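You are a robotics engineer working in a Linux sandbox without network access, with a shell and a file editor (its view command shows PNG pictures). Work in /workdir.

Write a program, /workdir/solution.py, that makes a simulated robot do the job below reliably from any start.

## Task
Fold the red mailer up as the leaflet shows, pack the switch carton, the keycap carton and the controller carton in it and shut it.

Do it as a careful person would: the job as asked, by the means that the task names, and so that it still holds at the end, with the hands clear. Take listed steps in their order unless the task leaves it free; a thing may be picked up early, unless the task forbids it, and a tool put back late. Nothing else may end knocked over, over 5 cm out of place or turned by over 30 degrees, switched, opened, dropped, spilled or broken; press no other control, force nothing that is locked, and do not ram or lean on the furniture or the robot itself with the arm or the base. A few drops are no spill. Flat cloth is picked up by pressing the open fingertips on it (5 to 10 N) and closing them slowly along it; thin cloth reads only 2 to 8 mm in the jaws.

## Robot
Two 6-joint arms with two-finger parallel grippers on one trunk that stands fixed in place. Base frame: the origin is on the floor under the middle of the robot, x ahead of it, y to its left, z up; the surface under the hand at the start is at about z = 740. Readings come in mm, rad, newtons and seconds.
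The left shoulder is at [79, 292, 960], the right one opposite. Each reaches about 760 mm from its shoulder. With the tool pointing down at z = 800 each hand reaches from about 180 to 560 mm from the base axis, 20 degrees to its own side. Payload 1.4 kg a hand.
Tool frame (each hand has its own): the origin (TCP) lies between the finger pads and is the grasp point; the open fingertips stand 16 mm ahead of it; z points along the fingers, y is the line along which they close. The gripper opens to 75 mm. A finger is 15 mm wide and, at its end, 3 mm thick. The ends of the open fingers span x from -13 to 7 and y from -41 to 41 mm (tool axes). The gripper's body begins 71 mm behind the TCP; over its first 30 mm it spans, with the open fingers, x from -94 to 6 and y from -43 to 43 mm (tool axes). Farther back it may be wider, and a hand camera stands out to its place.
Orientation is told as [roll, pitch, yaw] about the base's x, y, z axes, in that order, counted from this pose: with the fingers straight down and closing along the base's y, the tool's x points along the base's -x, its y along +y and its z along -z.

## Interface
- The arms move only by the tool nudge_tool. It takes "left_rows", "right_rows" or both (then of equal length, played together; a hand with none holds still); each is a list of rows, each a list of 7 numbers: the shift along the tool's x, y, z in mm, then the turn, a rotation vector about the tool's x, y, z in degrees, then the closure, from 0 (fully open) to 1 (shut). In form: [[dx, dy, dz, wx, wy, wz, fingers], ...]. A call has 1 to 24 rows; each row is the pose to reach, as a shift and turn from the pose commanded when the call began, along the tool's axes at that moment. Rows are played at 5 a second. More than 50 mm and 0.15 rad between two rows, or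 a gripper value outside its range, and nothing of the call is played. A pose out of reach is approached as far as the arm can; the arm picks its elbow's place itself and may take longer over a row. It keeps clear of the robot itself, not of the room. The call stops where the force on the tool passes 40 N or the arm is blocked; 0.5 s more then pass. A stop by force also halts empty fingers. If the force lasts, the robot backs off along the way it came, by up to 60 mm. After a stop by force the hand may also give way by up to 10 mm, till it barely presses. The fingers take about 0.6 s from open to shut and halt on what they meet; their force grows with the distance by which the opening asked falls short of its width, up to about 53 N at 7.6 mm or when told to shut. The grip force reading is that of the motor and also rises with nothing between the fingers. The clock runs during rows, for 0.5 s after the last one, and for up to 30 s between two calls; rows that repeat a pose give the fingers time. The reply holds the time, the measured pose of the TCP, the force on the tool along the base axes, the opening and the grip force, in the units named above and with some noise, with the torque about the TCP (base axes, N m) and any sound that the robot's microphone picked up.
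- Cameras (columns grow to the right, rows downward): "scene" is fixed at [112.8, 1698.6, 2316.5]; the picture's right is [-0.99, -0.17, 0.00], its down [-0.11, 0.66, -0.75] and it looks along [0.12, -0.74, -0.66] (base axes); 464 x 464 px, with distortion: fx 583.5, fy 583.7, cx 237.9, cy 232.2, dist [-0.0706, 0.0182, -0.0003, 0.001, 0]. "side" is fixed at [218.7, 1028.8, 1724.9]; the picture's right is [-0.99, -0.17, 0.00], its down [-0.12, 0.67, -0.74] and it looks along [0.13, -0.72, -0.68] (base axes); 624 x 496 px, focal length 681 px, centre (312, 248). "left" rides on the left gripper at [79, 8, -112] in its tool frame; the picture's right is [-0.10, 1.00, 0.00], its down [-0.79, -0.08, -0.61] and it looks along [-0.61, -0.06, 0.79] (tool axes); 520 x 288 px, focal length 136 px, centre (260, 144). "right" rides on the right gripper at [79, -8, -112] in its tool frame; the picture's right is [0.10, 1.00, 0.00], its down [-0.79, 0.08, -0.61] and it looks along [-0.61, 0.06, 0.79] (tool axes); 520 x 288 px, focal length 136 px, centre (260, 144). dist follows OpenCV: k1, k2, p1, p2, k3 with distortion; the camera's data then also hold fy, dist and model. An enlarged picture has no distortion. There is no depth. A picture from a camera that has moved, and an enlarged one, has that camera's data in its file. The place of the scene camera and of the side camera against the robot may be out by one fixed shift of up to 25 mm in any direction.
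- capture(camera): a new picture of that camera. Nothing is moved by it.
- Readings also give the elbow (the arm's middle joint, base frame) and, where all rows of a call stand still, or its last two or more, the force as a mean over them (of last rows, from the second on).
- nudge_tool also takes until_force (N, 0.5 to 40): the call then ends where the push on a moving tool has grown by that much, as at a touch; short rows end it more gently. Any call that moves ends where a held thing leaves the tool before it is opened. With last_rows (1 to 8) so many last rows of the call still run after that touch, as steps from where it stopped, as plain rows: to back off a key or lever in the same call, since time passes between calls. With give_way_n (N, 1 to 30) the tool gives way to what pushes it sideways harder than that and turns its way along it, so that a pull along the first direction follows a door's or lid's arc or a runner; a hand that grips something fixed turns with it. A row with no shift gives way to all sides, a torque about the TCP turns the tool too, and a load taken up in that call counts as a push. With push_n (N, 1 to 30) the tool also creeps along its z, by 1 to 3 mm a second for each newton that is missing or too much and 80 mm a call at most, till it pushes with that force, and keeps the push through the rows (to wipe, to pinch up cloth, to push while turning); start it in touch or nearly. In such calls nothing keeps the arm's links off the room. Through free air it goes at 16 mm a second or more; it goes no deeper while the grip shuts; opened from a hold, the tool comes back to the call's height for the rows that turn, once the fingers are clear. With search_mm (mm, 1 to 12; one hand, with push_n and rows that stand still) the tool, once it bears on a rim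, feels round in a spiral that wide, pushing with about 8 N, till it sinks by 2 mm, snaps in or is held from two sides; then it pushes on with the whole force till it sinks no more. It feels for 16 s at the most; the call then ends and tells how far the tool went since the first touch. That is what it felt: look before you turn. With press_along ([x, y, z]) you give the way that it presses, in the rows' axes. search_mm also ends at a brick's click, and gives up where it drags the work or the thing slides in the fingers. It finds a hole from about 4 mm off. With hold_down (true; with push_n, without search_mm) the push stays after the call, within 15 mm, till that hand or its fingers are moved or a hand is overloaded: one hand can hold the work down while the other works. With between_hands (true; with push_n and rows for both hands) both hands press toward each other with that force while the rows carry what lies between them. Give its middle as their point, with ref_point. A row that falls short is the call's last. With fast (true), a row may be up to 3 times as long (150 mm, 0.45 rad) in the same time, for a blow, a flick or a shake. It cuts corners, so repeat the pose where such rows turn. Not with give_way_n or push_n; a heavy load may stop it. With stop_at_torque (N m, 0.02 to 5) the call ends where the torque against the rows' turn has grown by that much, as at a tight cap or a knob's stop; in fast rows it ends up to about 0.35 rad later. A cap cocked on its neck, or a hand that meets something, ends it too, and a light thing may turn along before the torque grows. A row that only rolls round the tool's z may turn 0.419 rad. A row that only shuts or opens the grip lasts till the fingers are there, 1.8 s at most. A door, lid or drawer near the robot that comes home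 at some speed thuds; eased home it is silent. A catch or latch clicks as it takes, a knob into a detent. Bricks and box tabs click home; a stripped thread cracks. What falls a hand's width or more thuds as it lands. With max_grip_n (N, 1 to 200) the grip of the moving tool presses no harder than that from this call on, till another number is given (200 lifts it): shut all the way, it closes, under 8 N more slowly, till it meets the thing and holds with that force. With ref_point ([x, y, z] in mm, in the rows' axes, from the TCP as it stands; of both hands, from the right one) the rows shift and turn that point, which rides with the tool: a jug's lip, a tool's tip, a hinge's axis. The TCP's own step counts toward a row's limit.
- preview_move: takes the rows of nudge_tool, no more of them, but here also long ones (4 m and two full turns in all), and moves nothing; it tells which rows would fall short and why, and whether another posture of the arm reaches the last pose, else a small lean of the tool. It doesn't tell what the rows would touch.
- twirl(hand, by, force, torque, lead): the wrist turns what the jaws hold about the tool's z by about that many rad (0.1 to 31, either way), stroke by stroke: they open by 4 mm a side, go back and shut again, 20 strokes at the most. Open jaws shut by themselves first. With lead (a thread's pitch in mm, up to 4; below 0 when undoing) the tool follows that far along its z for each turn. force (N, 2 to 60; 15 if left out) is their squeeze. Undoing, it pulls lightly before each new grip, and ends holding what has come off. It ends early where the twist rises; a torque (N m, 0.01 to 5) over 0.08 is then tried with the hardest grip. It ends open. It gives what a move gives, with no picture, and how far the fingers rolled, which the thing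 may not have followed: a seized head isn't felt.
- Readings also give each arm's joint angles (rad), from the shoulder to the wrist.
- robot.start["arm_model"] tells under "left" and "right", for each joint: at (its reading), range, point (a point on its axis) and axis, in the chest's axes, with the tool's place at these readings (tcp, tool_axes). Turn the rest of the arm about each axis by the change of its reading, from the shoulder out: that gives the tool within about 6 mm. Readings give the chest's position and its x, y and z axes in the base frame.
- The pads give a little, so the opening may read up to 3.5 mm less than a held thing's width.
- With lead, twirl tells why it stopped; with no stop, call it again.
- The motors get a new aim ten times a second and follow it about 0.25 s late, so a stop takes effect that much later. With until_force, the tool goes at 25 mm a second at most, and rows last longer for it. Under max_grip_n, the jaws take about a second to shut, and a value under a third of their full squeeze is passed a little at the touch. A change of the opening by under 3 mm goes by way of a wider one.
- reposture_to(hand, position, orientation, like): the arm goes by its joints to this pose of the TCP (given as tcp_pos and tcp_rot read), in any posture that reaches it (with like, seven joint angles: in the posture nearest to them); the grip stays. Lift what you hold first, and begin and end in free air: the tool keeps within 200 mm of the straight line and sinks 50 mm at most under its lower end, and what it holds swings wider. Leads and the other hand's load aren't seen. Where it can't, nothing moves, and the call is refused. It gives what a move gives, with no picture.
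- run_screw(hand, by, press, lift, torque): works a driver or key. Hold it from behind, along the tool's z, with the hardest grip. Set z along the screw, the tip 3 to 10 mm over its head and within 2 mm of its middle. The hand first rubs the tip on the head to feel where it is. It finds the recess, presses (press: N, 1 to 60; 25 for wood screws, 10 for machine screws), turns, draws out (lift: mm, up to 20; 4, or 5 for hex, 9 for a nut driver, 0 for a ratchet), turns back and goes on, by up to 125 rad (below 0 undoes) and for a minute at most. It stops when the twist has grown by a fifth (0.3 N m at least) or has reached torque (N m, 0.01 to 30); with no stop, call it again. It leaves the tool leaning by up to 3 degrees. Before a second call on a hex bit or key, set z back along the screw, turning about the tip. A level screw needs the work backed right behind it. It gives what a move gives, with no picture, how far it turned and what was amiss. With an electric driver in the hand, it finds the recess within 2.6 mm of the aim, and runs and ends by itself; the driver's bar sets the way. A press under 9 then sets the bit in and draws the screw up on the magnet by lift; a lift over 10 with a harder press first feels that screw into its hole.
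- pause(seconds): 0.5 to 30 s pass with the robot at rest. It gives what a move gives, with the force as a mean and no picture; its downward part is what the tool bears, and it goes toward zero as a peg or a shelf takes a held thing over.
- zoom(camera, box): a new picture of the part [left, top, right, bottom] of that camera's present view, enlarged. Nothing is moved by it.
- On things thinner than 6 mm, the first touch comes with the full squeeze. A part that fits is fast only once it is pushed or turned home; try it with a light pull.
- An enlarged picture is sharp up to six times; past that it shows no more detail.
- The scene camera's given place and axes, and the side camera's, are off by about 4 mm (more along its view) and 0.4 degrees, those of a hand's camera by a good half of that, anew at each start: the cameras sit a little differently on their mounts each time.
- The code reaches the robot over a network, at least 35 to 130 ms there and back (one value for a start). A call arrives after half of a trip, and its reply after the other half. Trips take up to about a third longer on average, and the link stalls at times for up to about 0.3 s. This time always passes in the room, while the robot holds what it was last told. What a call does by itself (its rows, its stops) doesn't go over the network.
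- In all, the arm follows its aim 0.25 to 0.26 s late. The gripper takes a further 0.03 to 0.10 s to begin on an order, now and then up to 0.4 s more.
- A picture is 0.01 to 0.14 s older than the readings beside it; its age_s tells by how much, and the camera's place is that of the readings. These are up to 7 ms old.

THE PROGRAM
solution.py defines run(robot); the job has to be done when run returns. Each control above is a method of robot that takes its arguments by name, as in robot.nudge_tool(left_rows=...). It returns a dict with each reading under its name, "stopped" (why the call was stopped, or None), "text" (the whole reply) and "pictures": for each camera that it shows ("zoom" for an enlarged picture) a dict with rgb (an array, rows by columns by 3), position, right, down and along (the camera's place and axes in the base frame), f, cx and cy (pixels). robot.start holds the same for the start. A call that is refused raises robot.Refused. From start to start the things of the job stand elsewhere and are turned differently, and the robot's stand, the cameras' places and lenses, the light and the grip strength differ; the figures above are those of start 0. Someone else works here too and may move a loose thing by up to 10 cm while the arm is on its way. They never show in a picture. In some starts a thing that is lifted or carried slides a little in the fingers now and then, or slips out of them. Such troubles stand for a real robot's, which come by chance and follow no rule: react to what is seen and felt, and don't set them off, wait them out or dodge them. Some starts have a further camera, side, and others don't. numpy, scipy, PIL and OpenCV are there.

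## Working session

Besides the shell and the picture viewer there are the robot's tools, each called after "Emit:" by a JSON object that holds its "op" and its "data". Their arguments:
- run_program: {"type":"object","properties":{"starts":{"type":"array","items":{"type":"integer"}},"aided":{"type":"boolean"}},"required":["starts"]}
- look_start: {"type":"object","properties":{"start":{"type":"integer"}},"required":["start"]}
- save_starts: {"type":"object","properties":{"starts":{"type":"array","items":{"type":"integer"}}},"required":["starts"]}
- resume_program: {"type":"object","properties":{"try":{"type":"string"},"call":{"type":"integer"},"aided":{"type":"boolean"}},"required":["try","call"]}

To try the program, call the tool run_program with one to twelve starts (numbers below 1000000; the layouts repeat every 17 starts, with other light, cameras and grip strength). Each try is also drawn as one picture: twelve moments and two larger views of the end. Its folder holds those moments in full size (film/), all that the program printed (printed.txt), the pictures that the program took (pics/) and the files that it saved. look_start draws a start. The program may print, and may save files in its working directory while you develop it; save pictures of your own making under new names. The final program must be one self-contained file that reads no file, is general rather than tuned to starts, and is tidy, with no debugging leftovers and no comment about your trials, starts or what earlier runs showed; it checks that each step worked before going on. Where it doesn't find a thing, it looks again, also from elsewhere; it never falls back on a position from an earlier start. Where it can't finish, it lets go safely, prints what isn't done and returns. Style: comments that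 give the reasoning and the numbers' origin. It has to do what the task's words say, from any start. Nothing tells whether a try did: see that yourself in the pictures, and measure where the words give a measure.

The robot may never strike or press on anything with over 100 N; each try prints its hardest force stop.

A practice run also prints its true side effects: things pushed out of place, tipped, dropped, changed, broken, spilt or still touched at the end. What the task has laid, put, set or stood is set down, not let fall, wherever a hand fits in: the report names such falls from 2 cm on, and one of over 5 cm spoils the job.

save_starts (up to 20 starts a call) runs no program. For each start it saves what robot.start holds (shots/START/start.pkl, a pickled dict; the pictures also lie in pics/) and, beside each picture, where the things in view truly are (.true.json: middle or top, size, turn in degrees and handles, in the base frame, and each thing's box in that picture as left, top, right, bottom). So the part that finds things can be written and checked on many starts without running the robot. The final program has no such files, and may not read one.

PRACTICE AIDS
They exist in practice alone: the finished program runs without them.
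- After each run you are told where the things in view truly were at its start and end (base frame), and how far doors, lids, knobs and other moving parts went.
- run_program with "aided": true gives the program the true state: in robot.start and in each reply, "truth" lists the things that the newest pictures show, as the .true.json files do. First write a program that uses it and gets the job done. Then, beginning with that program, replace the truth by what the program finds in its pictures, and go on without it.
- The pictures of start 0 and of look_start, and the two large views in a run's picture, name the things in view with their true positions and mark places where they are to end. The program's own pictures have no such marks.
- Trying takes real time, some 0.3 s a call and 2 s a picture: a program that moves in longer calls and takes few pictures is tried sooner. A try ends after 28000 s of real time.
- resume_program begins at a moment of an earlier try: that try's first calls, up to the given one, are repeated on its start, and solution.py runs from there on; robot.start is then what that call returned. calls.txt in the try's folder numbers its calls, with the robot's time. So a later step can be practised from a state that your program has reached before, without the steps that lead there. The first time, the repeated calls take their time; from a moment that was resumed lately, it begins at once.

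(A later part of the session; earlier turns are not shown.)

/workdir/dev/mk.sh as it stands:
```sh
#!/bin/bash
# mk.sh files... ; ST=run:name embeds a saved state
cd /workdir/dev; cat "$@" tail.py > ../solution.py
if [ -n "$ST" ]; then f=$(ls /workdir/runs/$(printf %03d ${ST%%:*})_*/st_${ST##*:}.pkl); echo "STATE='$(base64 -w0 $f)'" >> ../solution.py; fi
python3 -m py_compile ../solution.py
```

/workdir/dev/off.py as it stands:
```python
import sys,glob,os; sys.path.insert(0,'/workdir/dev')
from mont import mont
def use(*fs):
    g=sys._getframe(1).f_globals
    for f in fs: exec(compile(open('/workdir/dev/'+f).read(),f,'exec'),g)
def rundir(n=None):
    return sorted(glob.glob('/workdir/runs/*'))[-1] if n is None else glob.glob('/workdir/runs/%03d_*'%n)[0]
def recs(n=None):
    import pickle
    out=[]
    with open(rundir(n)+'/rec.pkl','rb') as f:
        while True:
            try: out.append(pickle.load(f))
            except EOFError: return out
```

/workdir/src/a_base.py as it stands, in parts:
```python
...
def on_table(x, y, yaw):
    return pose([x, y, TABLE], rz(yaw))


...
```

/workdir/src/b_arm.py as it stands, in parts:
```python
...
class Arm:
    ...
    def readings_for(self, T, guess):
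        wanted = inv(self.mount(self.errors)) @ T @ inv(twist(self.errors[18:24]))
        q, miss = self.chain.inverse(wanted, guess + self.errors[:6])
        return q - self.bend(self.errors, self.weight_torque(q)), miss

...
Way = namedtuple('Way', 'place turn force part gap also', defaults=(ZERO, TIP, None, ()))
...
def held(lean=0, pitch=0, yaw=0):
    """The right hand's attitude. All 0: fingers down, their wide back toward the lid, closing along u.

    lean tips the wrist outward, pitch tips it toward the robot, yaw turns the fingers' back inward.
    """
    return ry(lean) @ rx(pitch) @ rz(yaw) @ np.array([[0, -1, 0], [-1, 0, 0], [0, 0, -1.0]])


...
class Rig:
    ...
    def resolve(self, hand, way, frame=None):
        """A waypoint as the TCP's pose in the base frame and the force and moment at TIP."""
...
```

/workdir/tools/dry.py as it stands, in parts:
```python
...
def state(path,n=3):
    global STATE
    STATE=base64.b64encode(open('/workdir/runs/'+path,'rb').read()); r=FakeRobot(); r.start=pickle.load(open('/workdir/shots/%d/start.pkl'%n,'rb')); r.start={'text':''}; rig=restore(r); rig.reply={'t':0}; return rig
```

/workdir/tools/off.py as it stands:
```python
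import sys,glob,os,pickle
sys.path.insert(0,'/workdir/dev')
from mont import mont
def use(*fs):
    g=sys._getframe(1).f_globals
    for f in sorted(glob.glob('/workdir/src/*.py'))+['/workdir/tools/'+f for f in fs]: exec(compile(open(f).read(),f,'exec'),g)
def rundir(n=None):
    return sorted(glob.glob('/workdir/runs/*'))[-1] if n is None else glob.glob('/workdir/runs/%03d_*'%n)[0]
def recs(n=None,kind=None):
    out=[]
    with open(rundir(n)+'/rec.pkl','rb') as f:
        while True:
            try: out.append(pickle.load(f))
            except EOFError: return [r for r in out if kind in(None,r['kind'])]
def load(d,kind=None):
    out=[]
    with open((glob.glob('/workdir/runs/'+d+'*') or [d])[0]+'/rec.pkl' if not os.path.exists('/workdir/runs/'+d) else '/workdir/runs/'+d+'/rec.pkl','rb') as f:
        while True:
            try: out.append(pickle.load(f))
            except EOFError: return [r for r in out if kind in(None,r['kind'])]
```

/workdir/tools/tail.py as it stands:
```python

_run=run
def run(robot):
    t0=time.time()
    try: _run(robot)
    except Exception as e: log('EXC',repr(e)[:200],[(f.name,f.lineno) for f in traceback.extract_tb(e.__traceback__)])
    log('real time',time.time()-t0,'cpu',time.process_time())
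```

```bash
cd /workdir/tools; cat > t18.py <<'EOF'
from dry import *
rig=state('083_start2/st_1.pkl'); a=rig.arm['right']; print(a.chain.low.round(2),a.chain.high.round(2))
for p in (0,25,37,46,55):
    o=[]
    for x in range(520,760,20):
        T=rig.resolve('right',Way((0,0,16),held(0,p)),on_table(x,-200,-90)).pose; q,m=a.readings_for(T,a.chain.at); o.append('%d:%s'%(x,'%.2f'%q[2] if m<1 else '-'))
    print(p,*o)
print(rig.cartons['keycap'].round(2))
EOF
python3 t18.py; cat ../src/e_cal.py
```

```text
[-2.58 -1.54  0.03 -1.54  0.03 -2.06] [3.02 2.06 3.05 1.54 3.11 2.06]
0 520:0.70 540:- 560:- 580:- 600:- 620:- 640:- 660:- 680:- 700:- 720:- 740:-
25 520:1.64 540:1.52 560:1.39 580:1.25 600:1.08 620:0.88 640:0.57 660:- 680:- 700:- 720:- 740:-
37 520:1.93 540:1.82 560:1.72 580:1.60 600:1.48 620:1.34 640:1.19 660:1.01 680:0.78 700:0.26 720:- 740:-
46 520:2.10 540:2.01 560:1.91 580:1.80 600:1.69 620:1.58 640:1.45 660:1.31 680:1.16 700:0.97 720:0.72 740:-
55 520:2.24 540:2.15 560:2.06 580:1.96 600:1.86 620:1.76 640:1.64 660:1.52 680:1.39 700:1.24 720:1.08 740:0.87
[[ 3.7000e-01 -9.3000e-01  0.0000e+00  6.8647e+02]
 [ 9.3000e-01  3.7000e-01  0.0000e+00 -2.0134e+02]
 [ 0.0000e+00  0.0000e+00  1.0000e+00  7.4000e+02]
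 [ 0.0000e+00  0.0000e+00  0.0000e+00  1.0000e+00]]
# ------------------------------------------------------------------------------------- calibration
# The readings are off by some millimetres and degrees, and folding needs about a millimetre. The
# flat blank is a large target of known shape: seen from several postures it gives each arm's errors.

# (u, x, z) of the fingertips and (lean, pitch, yaw): postures like those of the work itself.
CALIBRATION_VIEWS = (((150, 300, 110), (10, 0, 20)), ((140, 270, 80), (30, 0, 90)), ((150, 390, 70), (35, 17, 90)),
                     ((190, 440, 110), (60, 0, 80)), ((170, 410, 60), (52, 26, 0)), ((170, 380, 70), (40, 0, -55)),
                     ((150, 470, 80), (8, 28, -10)), ((240, 380, 150), (10, 15, 0)))
ANYWHERE = on_table(360, 0, 0), {}, 200, 180      # a search for the flat blank over all that the hands reach
FINGER_CORNERS = np.array([[7.3, -38.6, 13], [7.3, 38.6, 13]])      # the open fingers' topmost points in a picture


def centre_camera(rig, hand):
    """Correct the camera's place on the hand by where it sees the open fingertips."""
    arm, shot = rig.arm[hand], rig.shot(hand, [205, 105, 315, 165])
    red = cv2.GaussianBlur(shot.rgb[..., 0], (0, 0), 1)     # table and card are both bright in red

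    def expected(shift):
        return shot.pixel(apply(inv(arm.camera), FINGER_CORNERS + shift))

    seen = []
    for x, y in expected(ZERO).astype(int):
        left, top = max(0, x - 45), max(0, y - 45)
        window = red[top:y + 60, left:x + 45]
        dark = window < (np.median(window[:12]) + np.percentile(window[-30:], 15)) / 2
        count, labels, sizes, _ = cv2.connectedComponentsWithStats(dark.astype('u1'))
        if count < 2:
            return False
        rows, columns = np.nonzero(labels == 1 + sizes[1:, cv2.CC_STAT_AREA].argmax())
        seen.append([left + columns[rows <= rows.min() + 3].mean(), top + rows.min() - 0.5])
    fit = least_squares(lambda shift: (expected(shift) - seen).ravel(), ZERO)
    if np.abs(fit.x).max() > 8 or np.abs(fit.fun).max() > 4:
        return False
    arm.camera = pose(-fit.x) @ arm.camera
    return True


# The arm's readings and weight torques, the camera's pose against the blank, and what turns an error
# of that pose into multiples of its spread.
View = namedtuple('View', 'hand q torque camera weight')


def view_blank(rig, hand):
    """See the flat blank where it was last seen or else anywhere before the robot. None if it fails."""
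    arm, shot = rig.arm[hand], rig.shot(hand)
    read = shot.camera
    for search in ((rig.box, {}, 30, 8), ANYWHERE):
        shot.camera = read
        guess = search_box([shot], *search)
        fit = fit_edges([shot], guess, {}, {}, (0.01, 1e-5), (30, 0.1), (24, 16, 12, 8, 5, 3, 2, 2, 2))
        shot.camera = fit.cameras[0]
        if fit.points > 60 and fit.scatter < 0.3 and mismatch([shot], fit.box, {}) < 0.04:
            rig.box = guess
            # On top of the fit's own spread, an arm repeats itself to 0.5 mm and 0.002 rad.
            covariance = fit.covariance[3:, 3:] + np.diag(np.repeat([0.5, 0.002], 3) ** 2)
            return View(hand, arm.q, arm.weight_torque(arm.q), inv(fit.box) @ shot.camera,
                        np.linalg.inv(np.linalg.cholesky(covariance)))
    return None


def solve_errors(rig, views):
    """Fit both arms' errors and the blank's pose to the views; tell how far each view is off."""
    count = len(ERROR_MEAN)

    def unpack(x):
        errors = {hand: ERROR_MEAN + ERROR_SPREAD * x[i * count:(i + 1) * count] for i, hand in enumerate(HANDS)}
        return errors, rig.box @ pose([*x[-3:-1], 0], rz(x[-1]))

    def misses(x):
        errors, box = unpack(x)
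        cameras = [rig.arm[v.hand].pose_with(errors[v.hand], v.q, v.torque) @ rig.arm[v.hand].camera for v in views]
        return np.concatenate([x[:-3]] + [view.weight @ difference(inv(box @ view.camera) @ camera, np.eye(4))
                                          for view, camera in zip(views, cameras)])

    fit = least_squares(misses, np.zeros(2 * count + 3), method='lm', ftol=1e-3)
    return (*unpack(fit.x), np.linalg.norm(fit.fun[2 * count:].reshape(-1, 6), axis=1))


def calibrate(rig):
    """Find the flat blank and, from it, the errors of both arms."""
    views, centred = [], set()
    rig.box = search_box([rig.shot(hand) for hand in HANDS], *ANYWHERE)
    rig.mirror(Way((200, 300, 190), held(), gap=FULL_GAP), frame=AHEAD)
    for place, attitude in CALIBRATION_VIEWS:
        way = Way(place, held(*attitude))
        rig.move_both({hand: [way._replace(gap=0 if hand in centred else FULL_GAP), way] for hand in HANDS}, AHEAD)
        centred |= {hand for hand in HANDS if hand not in centred and centre_camera(rig, hand)}
        views += filter(None, [view_blank(rig, hand) for hand in HANDS])
    # Views that disagree with the rest are dropped one by one.
    while len(centred) == 2 and all(sum(view.hand == hand for view in views) >= 6 for hand in HANDS):
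        errors, box, off = solve_errors(rig, views)
        if off.max() < 5:
            rig.box = box
            for hand, arm in rig.arm.items():
                arm.errors = errors[hand]
                arm.aim = arm.true_pose(arm.q_aim)
            return
        views.pop(off.argmax())
    raise Trouble('the flat mailer was not seen well enough')
```

```bash
cd /workdir; ls; ls tools src; wc -l src/*; cat tools/mk.sh; cat tools/full.py
```

```text
__pycache__
dev
ortho0.py
pics
runs
shots
solution.py
src
start0
tools
src:
a_base.py
b_arm.py
c_model.py
d_see.py
e_cal.py
f_look.py
g_cartons.py
h_tray.py
i_pack.py
j_lid.py
k_main.py

tools:
dry.py
e1.py
e2.py
e3.py
e4.py
e5.py
e6.py
e_tmp.py
ed.py
full.py
hooks.py
lg.sh
lidv.py
looks.py
mk.sh
mv.py
o1.py
off.py
t1.py
t10.py
t11.py
t12.py
t13.py
t14.py
t15.py
t16.py
t17.py
t18.py
t2.py
t3.py
t4.py
t5.py
t6.py
t7.py
t8.py
t9.py
tail.py
trace.py
v1.py
v2.py
x1.py
x2.py
x3.py
x4.py
x5.py
  116 src/a_base.py
  278 src/b_arm.py
   79 src/c_model.py
  166 src/d_see.py
  101 src/e_cal.py
  141 src/f_look.py
  200 src/g_cartons.py
  267 src/h_tray.py
   50 src/i_pack.py
  117 src/j_lid.py
   91 src/k_main.py
 1606 total
#!/bin/bash
# mk.sh [experiment.py [run:state ...]] ; no argument: the final program
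cd /workdir
if [ -z "$1" ]; then cat src/*.py > solution.py; else
cat src/*.py tools/hooks.py tools/trace.py tools/$1 tools/tail.py > solution.py; shift
if [ -n "$1" ]; then s=""; for a in "$@"; do s="$s $(base64 -w0 runs/${a%%:*}/st_${a##*:}.pkl)"; done; echo "STATE='$s'" >> solution.py; fi; fi
python3 -m py_compile solution.py
```

```bash
cd /workdir; cat src/a_base.py src/b_arm.py
```

```text
"""Fold the red mailer, pack the three cartons in it and shut it.

The mailer is a roll-end tray with a hinged lid. The program keeps a model of it (its place on the
table and the angle of every crease), fits that model to the pictures of the two hand cameras before
and after each step, and repeats a step whose result it does not see. The arms are soft, so every
waypoint names the force that the finger is to exert there and the command is laid beyond the
waypoint by as much as the joints give under that force.

Units are mm, N and N mm; angles are degrees, except joint angles and rotation vectors (rad).
"""
from collections import namedtuple
from contextlib import suppress
from copy import copy
from functools import partial
from itertools import product

import cv2
import numpy as np
from scipy.optimize import least_squares
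from scipy.spatial.transform import Rotation

HANDS = ('left', 'right')
OTHER = {'left': 'right', 'right': 'left'}
SIDE = {'left': -1, 'right': 1}
TABLE = 740.0
ZERO = np.zeros(3)


class Trouble(Exception):
    """A move or a step did not go as planned."""


# ---------------------------------------------------------------------------------------- geometry

def sin(degrees):
    return np.sin(np.radians(degrees))


def cos(degrees):
    return np.cos(np.radians(degrees))


def unit(v):
    return np.asarray(v, float) / np.linalg.norm(v)


def rotation(vector):
    return cv2.Rodrigues(np.asarray(vector, float))[0]


def rotation_vector(R):
    return Rotation.from_matrix(R).as_rotvec()


def rx(degrees):
    return rotation([np.radians(degrees), 0, 0])


def ry(degrees):
    return rotation([0, np.radians(degrees), 0])


def rz(degrees):
    return rotation([0, 0, np.radians(degrees)])


def pose(place=ZERO, R=np.eye(3)):
    T = np.eye(4)
    T[:3, :3], T[:3, 3] = R, place
    return T


def inv(T):
    return pose(-T[:3, :3].T @ T[:3, 3], T[:3, :3].T)


def apply(T, points):
    return np.asarray(points, float) @ T[:3, :3].T + T[:3, 3]


def about(point, R):
    """The turn R about an axis through a point."""
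    return pose(point - R @ point, R)


def twist(x):
    return pose(x[:3], rotation(x[3:]))


def difference(A, B):
    """Shift and rotation vector that lead from pose B to pose A."""
    return np.r_[A[:3, 3] - B[:3, 3], rotation_vector(A[:3, :3] @ B[:3, :3].T)]


def blend(A, B, share):
    step = share * difference(B, A)
    return pose(A[:3, 3] + step[:3], rotation(step[3:]) @ A[:3, :3])


def on_table(x, y, yaw):
    return pose([x, y, TABLE], rz(yaw))


def yaw_of(T):
    return np.degrees(np.arctan2(T[1, 0], T[0, 0]))


def wrapped(degrees):
    return (degrees + 180) % 360 - 180


def near(A, B, shift, turn):
    """Whether two poses on the table differ by less than a shift and a turn."""
    return np.linalg.norm((A - B)[:2, 3]) < shift and abs(wrapped(yaw_of(A) - yaw_of(B))) < turn


# -------------------------------------------------------------------------------------------- arms

TOOL_DOWN = np.diag([-1.0, 1.0, -1.0])      # the attitude from which the readings count
TIP = np.array([1.0, 0.0, 16.0])            # middle of the shut fingers' flat end, tool frame
FULL_GAP = 75.0
JOINTS = [0, 1, 3, 4, 5, 6]                 # the third joint of the readings never moves
# Measured on the arms: how far friction leaves each joint behind its command (rad), and the
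# joints' spring rates (N m per rad).
STICK = np.array([0.003, 0.0065, 0.005, 0.004, 0.004, 0.004])
SPRING = np.array([80.0, 80.0, 80.0, 10.0, 10.0, 10.0])
# An arm's errors, as their usual value and spread: for each joint an offset, a bend per N m of
# weight and a backlash; then the tool's pose on the wrist and the arm's pose on the trunk.
ERROR_MEAN = np.r_[np.zeros(6), 0, 0.001, 0, 0.006, 0.006, 0, 0, 0, 0, [0.001] * 3, np.zeros(12)]
ERROR_SPREAD = np.r_[np.radians([0.5, 0.7, 0.7, 1.4, 1.4, 1.4]), 0.0005, 0.001, 0.001, 0.004, 0.004, 0.003,
                     [0.001] * 6, [0.7] * 3, np.radians([0.25] * 3), [2.0] * 3, np.radians([0.7, 0.7, 0.2])]
BACKLASH_TORQUE = np.array([1, 1, 1, 0.05, 0.03, 0.01])     # N m that take a joint's play up


def read_pose(reply, hand):
    return pose(reply[hand + '_tcp_pos'], Rotation.from_euler('xyz', reply[hand + '_tcp_rot']).as_matrix() @ TOOL_DOWN)


def camera_pose(picture):
    axes = np.c_[picture['right'], picture['down'], picture['along']]
    return pose(picture['position'], Rotation.from_matrix(axes).as_matrix())


class Chain:
    """The joints of one arm as robot.start describes them."""

    def __init__(self, model, chest):
        self.at = np.array(model['at'])[JOINTS]
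        self.low, self.high = np.array(model['range'])[JOINTS].T
        self.points = np.array(model['point'])[JOINTS] + chest
        self.axes = np.array([unit(a) for a in np.array(model['axis'])[JOINTS]])
        self.tool = pose(model['tcp'] + chest, Rotation.from_matrix(np.transpose(model['tool_axes'])).as_matrix())

    def forward(self, q):
        """The tool's pose, its Jacobian and the places of the joints."""
        R, shift, places, axes = np.eye(3), ZERO, np.zeros((6, 3)), np.zeros((6, 3))
        for i in range(6):
            places[i], axes[i] = R @ self.points[i] + shift, R @ self.axes[i]
            R = R @ rotation(self.axes[i] * (q[i] - self.at[i]))
            shift = places[i] - R @ self.points[i]
        T = pose(shift, R) @ self.tool
        return T, np.r_[np.cross(axes, T[:3, 3] - places).T, axes.T], places

    def inverse(self, T, q):
        """The joint angles near q for a tool pose, and by how much they miss it (1 rad as 200 mm)."""
        weight = np.array([1, 1, 1, 200, 200, 200.0])
        for _ in range(40):
            reached, J, _ = self.forward(q)
            miss, J = difference(T, reached) * weight, J * weight[:, None]
            if np.linalg.norm(miss) < 0.05:
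                break
            step = np.linalg.solve(J.T @ J + 25 * np.eye(6), J.T @ miss)
            q = np.clip(q + step * min(1, 0.4 / np.abs(step).max()), self.low, self.high)
        return q, np.linalg.norm(miss)


class Arm:
    """Where a soft arm truly is for its readings, and what to command to bring it somewhere."""

    def __init__(self, hand, start):
        self.chain = Chain(start['arm_model'][hand], np.array(start['chest position']))
        self.errors = ERROR_MEAN
        self.q = self.chain.at
        self.camera = inv(read_pose(start, hand)) @ camera_pose(start['pictures'][hand])
        self.gap = FULL_GAP
        self.settle(read_pose(start, hand))

    def settle(self, command):
        """Take the present pose as the aim, as the robot does after a stop."""
        self.command, self.aim, self.load = command, self.true_pose(), np.zeros(6)
        self.q_aim, self.trailing = self.q, np.zeros(6)

    def weight_torque(self, q):
        """N m on each joint, for upper arm, forearm, wrist and gripper of 1.5, 1, 0.8 and 0.9 kg."""
        T, J, at = self.chain.forward(q)
        links = ((1, 1.5, (at[1] + at[2]) / 2), (2, 1.0, (at[2] + at[3]) / 2),
                 (3, 0.8, at[4]), (5, 0.9, (2 * at[5] + T[:3, 3]) / 3))
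        return np.array([sum(kg * np.cross(middle - at[i], [0, 0, -0.00981]) @ J[3:, i]
                             for joint, kg, middle in links if joint >= i) for i in range(6)])

    @staticmethod
    def bend(errors, torque):
        return errors[:6] + errors[6:12] * torque + errors[12:18] * np.tanh(torque / BACKLASH_TORQUE)

    def mount(self, errors):
        return pose(self.chain.points[0]) @ twist(errors[24:]) @ pose(-self.chain.points[0])

    def pose_with(self, errors, q, torque):
        return self.mount(errors) @ self.chain.forward(q + self.bend(errors, torque))[0] @ twist(errors[18:24])

    def true_pose(self, q=None):
        q = self.q if q is None else q
        return self.pose_with(self.errors, q, self.weight_torque(q))

    def tip(self):
        return apply(self.true_pose(), TIP)

    def readings_for(self, T, guess):
        wanted = inv(self.mount(self.errors)) @ T @ inv(twist(self.errors[18:24]))
        q, miss = self.chain.inverse(wanted, guess + self.errors[:6])
        return q - self.bend(self.errors, self.weight_torque(q)), miss

    def plan(self, T, load):
        """The command that brings the tool truly to T while it exerts a force and a moment at TIP."""
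        q, miss = self.readings_for(T, self.q_aim)
        if miss > 2:
            raise Trouble('a pose is out of reach')
        tool, J, _ = self.chain.forward(q)
        at_tip = np.r_[J[:3] + np.cross(J[3:].T, tool[:3, :3] @ TIP).T, J[3:]]
        self.trailing = np.clip(self.trailing + (q - self.q_aim) / 0.004, -1, 1)
        self.aim, self.load, self.q_aim = T, load, q
        self.command = self.chain.forward(q + at_tip.T @ load / 1000 / SPRING + STICK * self.trailing)[0]
        return self.command


# A waypoint: the tool's point `part` goes to `place` with the attitude `turn` and exerts `force`
# there; `gap` is the opening (None: as before) and `also` holds further pairs of force and part.
# Waypoints are written for the right hand in the mailer's frame and mirrored for the left hand.
Way = namedtuple('Way', 'place turn force part gap also', defaults=(ZERO, TIP, None, ()))
Row = namedtuple('Row', 'pose load gap')
# The frame of a mailer that lies square in front of the robot, with its origin under the trunk.
AHEAD = on_table(0, 0, -90)


def held(lean=0, pitch=0, yaw=0):
    """The right hand's attitude. All 0: fingers down, their wide back toward the lid, closing along u.

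    lean tips the wrist outward, pitch tips it toward the robot, yaw turns the fingers' back inward.
    """
    return ry(lean) @ rx(pitch) @ rz(yaw) @ np.array([[0, -1, 0], [-1, 0, 0], [0, 0, -1.0]])


def shifted(way, shift, force=ZERO):
    return way._replace(place=np.add(way.place, shift), force=force, also=())


class Rig:
    """The robot, and what is known of the things in front of it."""

    def __init__(self, robot):
        self.robot = robot
        self.arm = {hand: Arm(hand, robot.start) for hand in HANDS}
        self.box = AHEAD        # the mailer's frame
        self.fold = {}          # crease angles; those not named are flat
        self.cartons = {}       # name -> pose of each carton that is not packed yet
        self.doubted = []       # places where a carton was sought in vain
        self.packed = set()     # the cartons that were set down in the tray
        self.carrying = None    # how the carton in the fingers was taken
        self.shots = []         # the pictures of the last look
        self.clicked = False
        self.read(robot.start)

    def read(self, reply):
        if 'left_tcp_pos' in reply:
            self.reply = reply
            for hand, arm in self.arm.items():
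                arm.q = np.array(reply[hand + '_joint angles'])[JOINTS]
        self.clicked |= 'click' in reply['text']
        return reply

    def call(self, control, **arguments):
        try:
            return self.read(getattr(self.robot, control)(**arguments))
        except self.robot.Refused as refusal:
            raise Trouble(f'{control} was refused: {refusal}') from refusal

    def width(self, hand):
        return self.reply[hand + '_gripper_width']

    def lag(self, hand):
        """How far the fingertips stay behind their aim, along the axes of that hand's waypoints."""
        return (apply(self.arm[hand].aim, TIP) - self.arm[hand].tip()) @ self.box[:3, :3] * [SIDE[hand], 1, 1]

    def resolve(self, hand, way, frame=None):
        """A waypoint as the TCP's pose in the base frame and the force and moment at TIP."""
        frame = self.box if frame is None else frame
        M, Y = frame[:3, :3] @ np.diag([SIDE[hand], 1, 1]), np.diag([1, SIDE[hand], 1])
        R = M @ way.turn @ Y
        load = sum(np.r_[M @ force, np.cross(R @ Y @ (part - TIP), M @ force)]
                   for force, part in ((way.force, way.part), *way.also))
        return Row(pose(frame[:3, 3] + M @ way.place - R @ Y @ way.part, R), load, way.gap)

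    def legs(self, hand, ways, frame=None):
        """For each waypoint the rows that lead to it: 35 mm, 0.11 rad, 3 N or 12 mm of opening a row."""
        arm = self.arm[hand]
        last, legs = Row(arm.aim, arm.load, arm.gap), []
        for way in ways:
            goal = way if isinstance(way, Row) else self.resolve(hand, way, frame)
            goal = goal._replace(gap=last.gap if goal.gap is None else goal.gap)
            step = difference(goal.pose, last.pose)
            effort = np.linalg.norm((goal.load - last.load) * [1, 1, 0.6, 0.005, 0.005, 0.005])
            count = int(np.ceil(max(1, np.linalg.norm(step[:3]) / 35 + effort / 3,
                                    np.linalg.norm(step[3:]) / 0.11 + effort / 4, abs(goal.gap - last.gap) / 12)))
            legs.append([Row(blend(last.pose, goal.pose, s), last.load + s * (goal.load - last.load),
                             last.gap + s * (goal.gap - last.gap)) for s in np.arange(1, count + 1) / count])
            last = goal
        return legs

    def move(self, hand, *ways, **options):
        self.move_both({hand: ways}, **options)

    def mirror(self, *ways, **options):
        self.move_both({hand: ways for hand in HANDS}, **options)

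    def move_both(self, ways, frame=None, in_step=False, **options):
        """Each hand follows its waypoints; in step, they pass each pair of them at the same moment."""
        legs = {hand: self.legs(hand, ways[hand], frame) for hand in ways}
        if in_step:
            counts = [max(map(len, pair)) for pair in zip(*legs.values())]
            legs = {hand: [[leg[-(-(i + 1) * len(leg) // n) - 1] for i in range(n)] for leg, n in zip(legs[hand], counts)]
                    for hand in legs}
        self.play({hand: sum(legs[hand], []) for hand in legs}, **options)

    def swing(self, hand, way, frame=None):
        """Go through free air by the joints; near the end of the reach a straight line may leave it."""
        arm, goal = self.arm[hand], self.resolve(hand, way, frame)
        turns = arm.readings_for(goal.pose, arm.chain.at)[0] - arm.q_aim
        shares = np.linspace(0, 1, 2 + int(np.abs(turns).max() / 0.1))[1:-1]
        self.move(hand, *[goal._replace(pose=arm.true_pose(arm.q_aim + s * turns)) for s in shares], goal, goal)

    def grip(self, hands, gap, force=200, rows=4):
        """Set the opening where the hands stand; the squeeze stays limited to `force` from here on."""
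        self.play({hand: [Row(self.arm[hand].aim, self.arm[hand].load, gap)] * rows for hand in hands}, max_grip_n=force)

    def play(self, paths, **options):
        """Send rows to the robot. They are all planned first, so nothing moves if one is out of reach."""
        arms = {hand: copy(self.arm[hand]) for hand in paths}
        steps = []
        for i in range(max(map(len, paths.values()))):
            rows = {hand: path[min(i, len(path) - 1)] for hand, path in paths.items()}
            before = {hand: arm.command for hand, arm in arms.items()}
            jumps = np.array([difference(arm.plan(*rows[hand][:2]), before[hand]) for hand, arm in arms.items()])
            parts = 1 + int((np.linalg.norm(jumps.reshape(-1, 2, 3), axis=2) / [49, 0.147]).max())    # a row's limits
            steps += [{hand: (blend(before[hand], arm.command, (k + 1) / parts), rows[hand].gap)
                       for hand, arm in arms.items()} for k in range(parts)]
        for first in range(0, len(steps), 24):
            self.send(steps[first:first + 24], options)
        for hand, arm in arms.items():
            arm.q, arm.gap = self.arm[hand].q, paths[hand][-1].gap
            self.arm[hand] = arm

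    def send(self, steps, options):
        arguments = {}
        for hand in steps[0]:
            moves = [(inv(self.arm[hand].command) @ step[hand][0], step[hand][1]) for step in steps]
            arguments[hand + '_rows'] = [np.r_[T[:3, 3], np.degrees(rotation_vector(T[:3, :3])),
                                               np.clip(1 - gap / FULL_GAP, 0, 1)].tolist() for T, gap in moves]
        reply = self.call('nudge_tool', **arguments, **options)
        for hand, (command, gap) in steps[-1].items():
            self.arm[hand].command, self.arm[hand].gap = command, gap
        if reply['stopped'] or 'out of reach' in reply['text']:
            for hand, arm in self.arm.items():
                arm.settle(read_pose(reply, hand))
            raise Trouble(reply['stopped'] or 'a hand fell short of its pose')

    def resync(self, hand):
        """Rows count from the robot's own command, which a stop leaves some millimetres from the
        readings. A move to an absolute pose makes that command known again."""
        command = self.arm[hand].command
        self.call('reposture_to', hand=hand, position=command[:3, 3].tolist(), like=list(self.reply[hand + '_joint angles']),
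                  orientation=Rotation.from_matrix(command[:3, :3] @ TOOL_DOWN).as_euler('xyz').tolist())

    def wait(self, seconds):
        self.call('pause', seconds=seconds)

    def shot(self, hand, box=None):
        """A picture from a hand's camera, or an enlarged part of it."""
        if box is None:
            picture = self.call('capture', camera=hand)['pictures'][hand]
        else:
            picture = self.call('zoom', camera=hand, box=box)['pictures']['zoom']
        return Shot(picture, self.arm[hand].true_pose() @ self.arm[hand].camera)
```

```bash
cd /workdir; cat src/g_cartons.py
```

```text
# ------------------------------------------------------------------------------------- the cartons
# A carton's frame is laid like the mailer's: u across it, v along it.

SIZES = {'switch': (38, 80, 19), 'keycap': (40, 80, 16), 'controller': (32, 60, 16)}
# The hand's outermost points (camera, rails, motor) and the corner of the robot's own shelf, with room.
HAND_HULL = np.array([[107, 0, -122], [88, 0, -103], *product((-94, 6), (-43, 43), (-71, -94)), [-74, 0, -160]])
SHELF_X, SHELF_Z = 190, 862
SURVEY_VIEWS = Way((380, 270, 170), held(), gap=0), Way((350, 480, 150), held(0, 15)), Way((240, 400, 170), held(10, 15))
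# Beside the work and clear of the hands, in easy reach for packing: (x, distance from the middle).
PARKING = list(product((480, 370, 425), (375, 425)))
LOW, HIGH = 26, 76      # how high a carton is carried over the other cartons and over the 62 mm walls
Taken = namedtuple('Taken', 'hand name frame pitch')


def carton_pixels(shot, name, table):
    """Which pixels have a carton's colour, and which tell anything at all (black ones don't).

    Blue against red, as a logarithm and counted from the table's own, is -1.3 for the yellow
    carton, 1.2 for the blue one and 0.2 for the white one."""
    R, G, B = (np.log(cv2.GaussianBlur(shot.rgb, (0, 0), 0.7) + 3) - table).transpose(2, 0, 1)
    own = {'switch': (B - R < -0.45) & (G - R > -0.4), 'keycap': B - R > 0.55,
           'controller': (B - R > 0.09) & (B - R < 0.5)}[name]
    known = np.maximum(R, B) > -0.85
    return own & known, known


def find_carton(shots, name, middle=(420, 0), reach=(300, 520), mm=2.5, doubted=()):
    """A carton's pose from its patch in a top view, or None; patches at `doubted` places come last.

    The view is laid at half the carton's height: a slanted look then widens the patch alike to both
    sides, by up to that height."""
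    width, length, height = SIZES[name]
    x, y = np.meshgrid(*[centre + np.arange(-half, half, mm) for centre, half in zip(middle, reach)])
    points, votes = np.dstack([x, y, np.full_like(x, TABLE + height / 2)]), 0
    for shot in shots:
        bare = (shot.at(shot.background, points) > 0.9) & (x > 280) & (x < max(560, middle[0] + 60))
        if bare.sum() > 100:
            table = np.log(np.median(shot.at(shot.rgb, points)[bare], 0) + 3)
            own, known = carton_pixels(shot, name, table)
            distance = np.linalg.norm(points - shot.camera[:3, 3], axis=2) / 300
            votes = votes + shot.at(2.0 * own - known, points) / distance ** 4
    patches = cv2.morphologyEx(np.atleast_2d(votes > 0).astype('u1'), cv2.MORPH_CLOSE, np.ones((int(8 / mm) | 1,) * 2, 'u1'))
    patches = cv2.morphologyEx(patches, cv2.MORPH_OPEN, np.ones((int(5 / mm) | 1,) * 2, 'u1'))
    best, found = np.inf, None
    for outline in cv2.findContours(patches, cv2.RETR_EXTERNAL, cv2.CHAIN_APPROX_NONE)[0]:
        centre, sides, angle = cv2.minAreaRect(outline)
        if min(sides) > 2:
            place, size = np.array([x[0, 0], y[0, 0]]) + mm * np.array(centre), (np.sort(sides) + 1) * mm
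            likely = np.clip(size, (width + 3, length + 3), (width + height, length + height))
            unlike = 1.5 * np.abs(np.log(size / likely)).sum() + 1 - cv2.contourArea(outline) / np.prod(sides)
            rank = unlike + sum(np.linalg.norm(place - other) < 30 for other in doubted)
            if unlike < 0.7 and rank < best:
                best, found = rank, on_table(*place, angle + 90 * (sides[0] > sides[1]))
    return found


def survey(rig, names):
    """Look over the table from several places for these cartons. They are a little different each time."""
    aside = 20 * (len(rig.doubted) % 3 - 1)
    shots = [shot for way in SURVEY_VIEWS for shot in shots_from(rig, shifted(way, (aside, 0, aside)), AHEAD)]
    for name in names:
        carton = find_carton(shots, name, doubted=rig.doubted)
        if carton is not None:
            rig.cartons[name] = carton


def usable(rig, hand, way, frame):
    """Whether a waypoint is in reach, with the elbow bent, the joints off their limits and the hand off the shelf."""
    arm, T = rig.arm[hand], rig.resolve(hand, way, frame).pose
    hull = apply(T, HAND_HULL)
    if ((hull[:, 0] < SHELF_X) & (hull[:, 2] < SHELF_Z)).any():
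        return False
    q, miss = arm.readings_for(T, arm.chain.at)
    return miss < 1 and np.minimum(q - arm.chain.low, arm.chain.high - q).min() > 0.1 and q[2] > 0.35


def grip_on(pitch, lean=0, above=0, gap=None):
    """The fingers across a carton, their ends 4 mm over the table. Pitched fingers are set back so
    that they cross the middle of its sides; leaning ones are raised for the lower finger's sake."""
    return Way((0, -26 * sin(pitch), 4 + 22 * sin(abs(lean)) + above), held(lean, pitch), gap=gap)


def choose_grip(rig, hand, frames, pitches):
    """The first pitch and frame in which the hand can come down on a carton, or None."""
    for pitch, frame in product(pitches, frames):
        if all(usable(rig, hand, grip_on(pitch, 0, above), frame) for above in (60, 0)):
            return frame, pitch
    return None


def hand_for(place):
    return 'left' if place[1, 3] > 0 else 'right'


def slide_nearer(rig, hand, name, pitch):
    """Slide a carton under a fingertip, by up to 10 cm, toward where it can be taken whichever way it lies."""
    carton, turn = rig.cartons[name], held(0, pitch)
    frame, top = on_table(*carton[:2, 3], -90), np.array([0, 0, SIZES[name][2]])
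    way = np.array([375 - abs(carton[1, 3]), 440 - carton[0, 3], 0])
    way *= min(1, 100 / np.linalg.norm(way))
    rig.move(hand, *land(top, turn, 5), *[sliding(top + share * way, turn, way, 5) for share in np.linspace(0.2, 1, 5)],
             Way(top + way, turn), Way(top + way + [0, 0, 45], turn), frame=frame)
    rig.cartons[name] = pose(frame[:3, :3] @ (way * [SIDE[hand], 1, 1])) @ carton


def look_closely(rig, name, pitches):
    """Hover over a carton and see it from near. Tell the hand, its pitch, and whether it can take the
    carton or only touch it; or None if the carton does not lie as expected."""
    carton = rig.cartons.pop(name)
    hand, ends = hand_for(carton), sorted((carton, carton @ pose(R=rz(180))), key=lambda frame: -frame[0, 1])
    grip = choose_grip(rig, hand, ends, pitches)
    touch = grip or choose_grip(rig, hand, [on_table(*carton[:2, 3], -90)], (-16, 0, 25, 37, 46))
    if touch:
        frame, pitch = touch
        rig.swing(hand, grip_on(pitch, 0, 60, FULL_GAP), frame)
        seen = find_carton([rig.shot(hand, [160, 10, 360, 170])], name, frame[:2, 3], (90, 90), 1)
        if seen is not None:
            rig.cartons[name] = seen = seen @ pose(R=rz(180 * (seen[:3, 0] @ frame[:3, 0] < 0)))
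            return (hand, pitch, bool(grip)) if near(seen, frame, 25, 15 if grip else 180) else None
    rig.doubted.append(carton[:2, 3])
    return None


def pick(rig, name, pitches):
    """Take a carton up, with a close look just before."""
    width = SIZES[name][0]
    for _ in range(8):
        if name not in rig.cartons:
            survey(rig, [name])
        sight = name in rig.cartons and look_closely(rig, name, pitches)
        if not sight:
            continue
        (hand, pitch, in_reach), frame = sight, rig.cartons[name]
        if not in_reach:
            slide_nearer(rig, hand, name, pitch)
            continue
        rig.move(hand, *[grip_on(pitch, 0, above, width + 24) for above in (28, 12, 0, 0)], frame=frame)
        rig.grip([hand], 0, 20)
        if 12 < rig.width(hand) < width + 6:
            rig.carrying = Taken(hand, name, frame, pitch)
            rig.move(hand, grip_on(pitch, 0, LOW), frame=frame)
            return rig.carrying
        rig.grip([hand], FULL_GAP)
        rig.move(hand, grip_on(pitch, 0, 60), frame=frame)
    raise Trouble(f'the {name} carton could not be found and picked up')


def check_held(rig):
    if rig.width(rig.carrying.hand) < 12:
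        raise Trouble(f'the {rig.carrying.name} carton slipped out')


def set_down(rig, spot):
    hand, name, _, pitch = rig.carrying
    rig.move(hand, *[grip_on(pitch, 0, above) for above in (LOW, 8, 1, 0)], frame=spot)
    check_held(rig)
    rig.grip([hand], rig.width(hand) + 16)
    rig.cartons[name], rig.carrying = spot, None
    rig.move(hand, grip_on(pitch, 0, 30), grip_on(pitch, 0, 60), frame=spot)


def put_back(rig):
    """After a mishap with a carton: set it down where it was taken or, if it is lost, forget where that was."""
    hand, name, frame, pitch = rig.carrying
    try:
        rig.grip([hand], 0, 20)     # a stop halts the fingers, so they may stand open round nothing
        check_held(rig)
        rise = pose([0, 0, max(0, TABLE + HIGH + 4 - rig.arm[hand].tip()[2])])
        rig.move(hand, Row(rise @ rig.arm[hand].true_pose(), np.zeros(6), None), grip_on(pitch, 0, HIGH), frame=frame)
        rig.resync(hand)
        set_down(rig, frame)
    except Trouble as trouble:
        print(f'While putting the {name} carton back: {trouble}')
        del rig.cartons[name]
        rig.carrying = None


def footprint(name, carton):
    width, length, _ = SIZES[name]
    return apply(carton, [(u * width, v * length, 0) for u, v in product((-0.5, 0, 0.5), np.linspace(-0.5, 0.5, 5))])


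def parked(rig, name):
    carton = rig.cartons.get(name, AHEAD)
    return 355 < carton[0, 3] < 500 and 360 < abs(carton[1, 3]) < 440 and abs(carton[0, 1]) > cos(20)


def park(rig, name):
    """Move a carton out of the way of the folding, to the first place that leaves room for the fingers."""
    hand, _, _, pitch = pick(rig, name, (0, 12, 25, 37))
    others = np.vstack([apply(rig.box, place_rim(panel_poses(rig.fold).values(), RIM))]
                       + [footprint(other, carton) for other, carton in rig.cartons.items() if other != name])

    def room(spot):
        gaps = np.linalg.norm(footprint(name, spot)[:, None, :2] - others[:, :2], axis=2)
        return min(gaps.min(), 25) if usable(rig, hand, grip_on(pitch, 0, 60), spot) else -1

    set_down(rig, max((on_table(x, -SIDE[hand] * y, -90) for x, y in PARKING), key=room))
```

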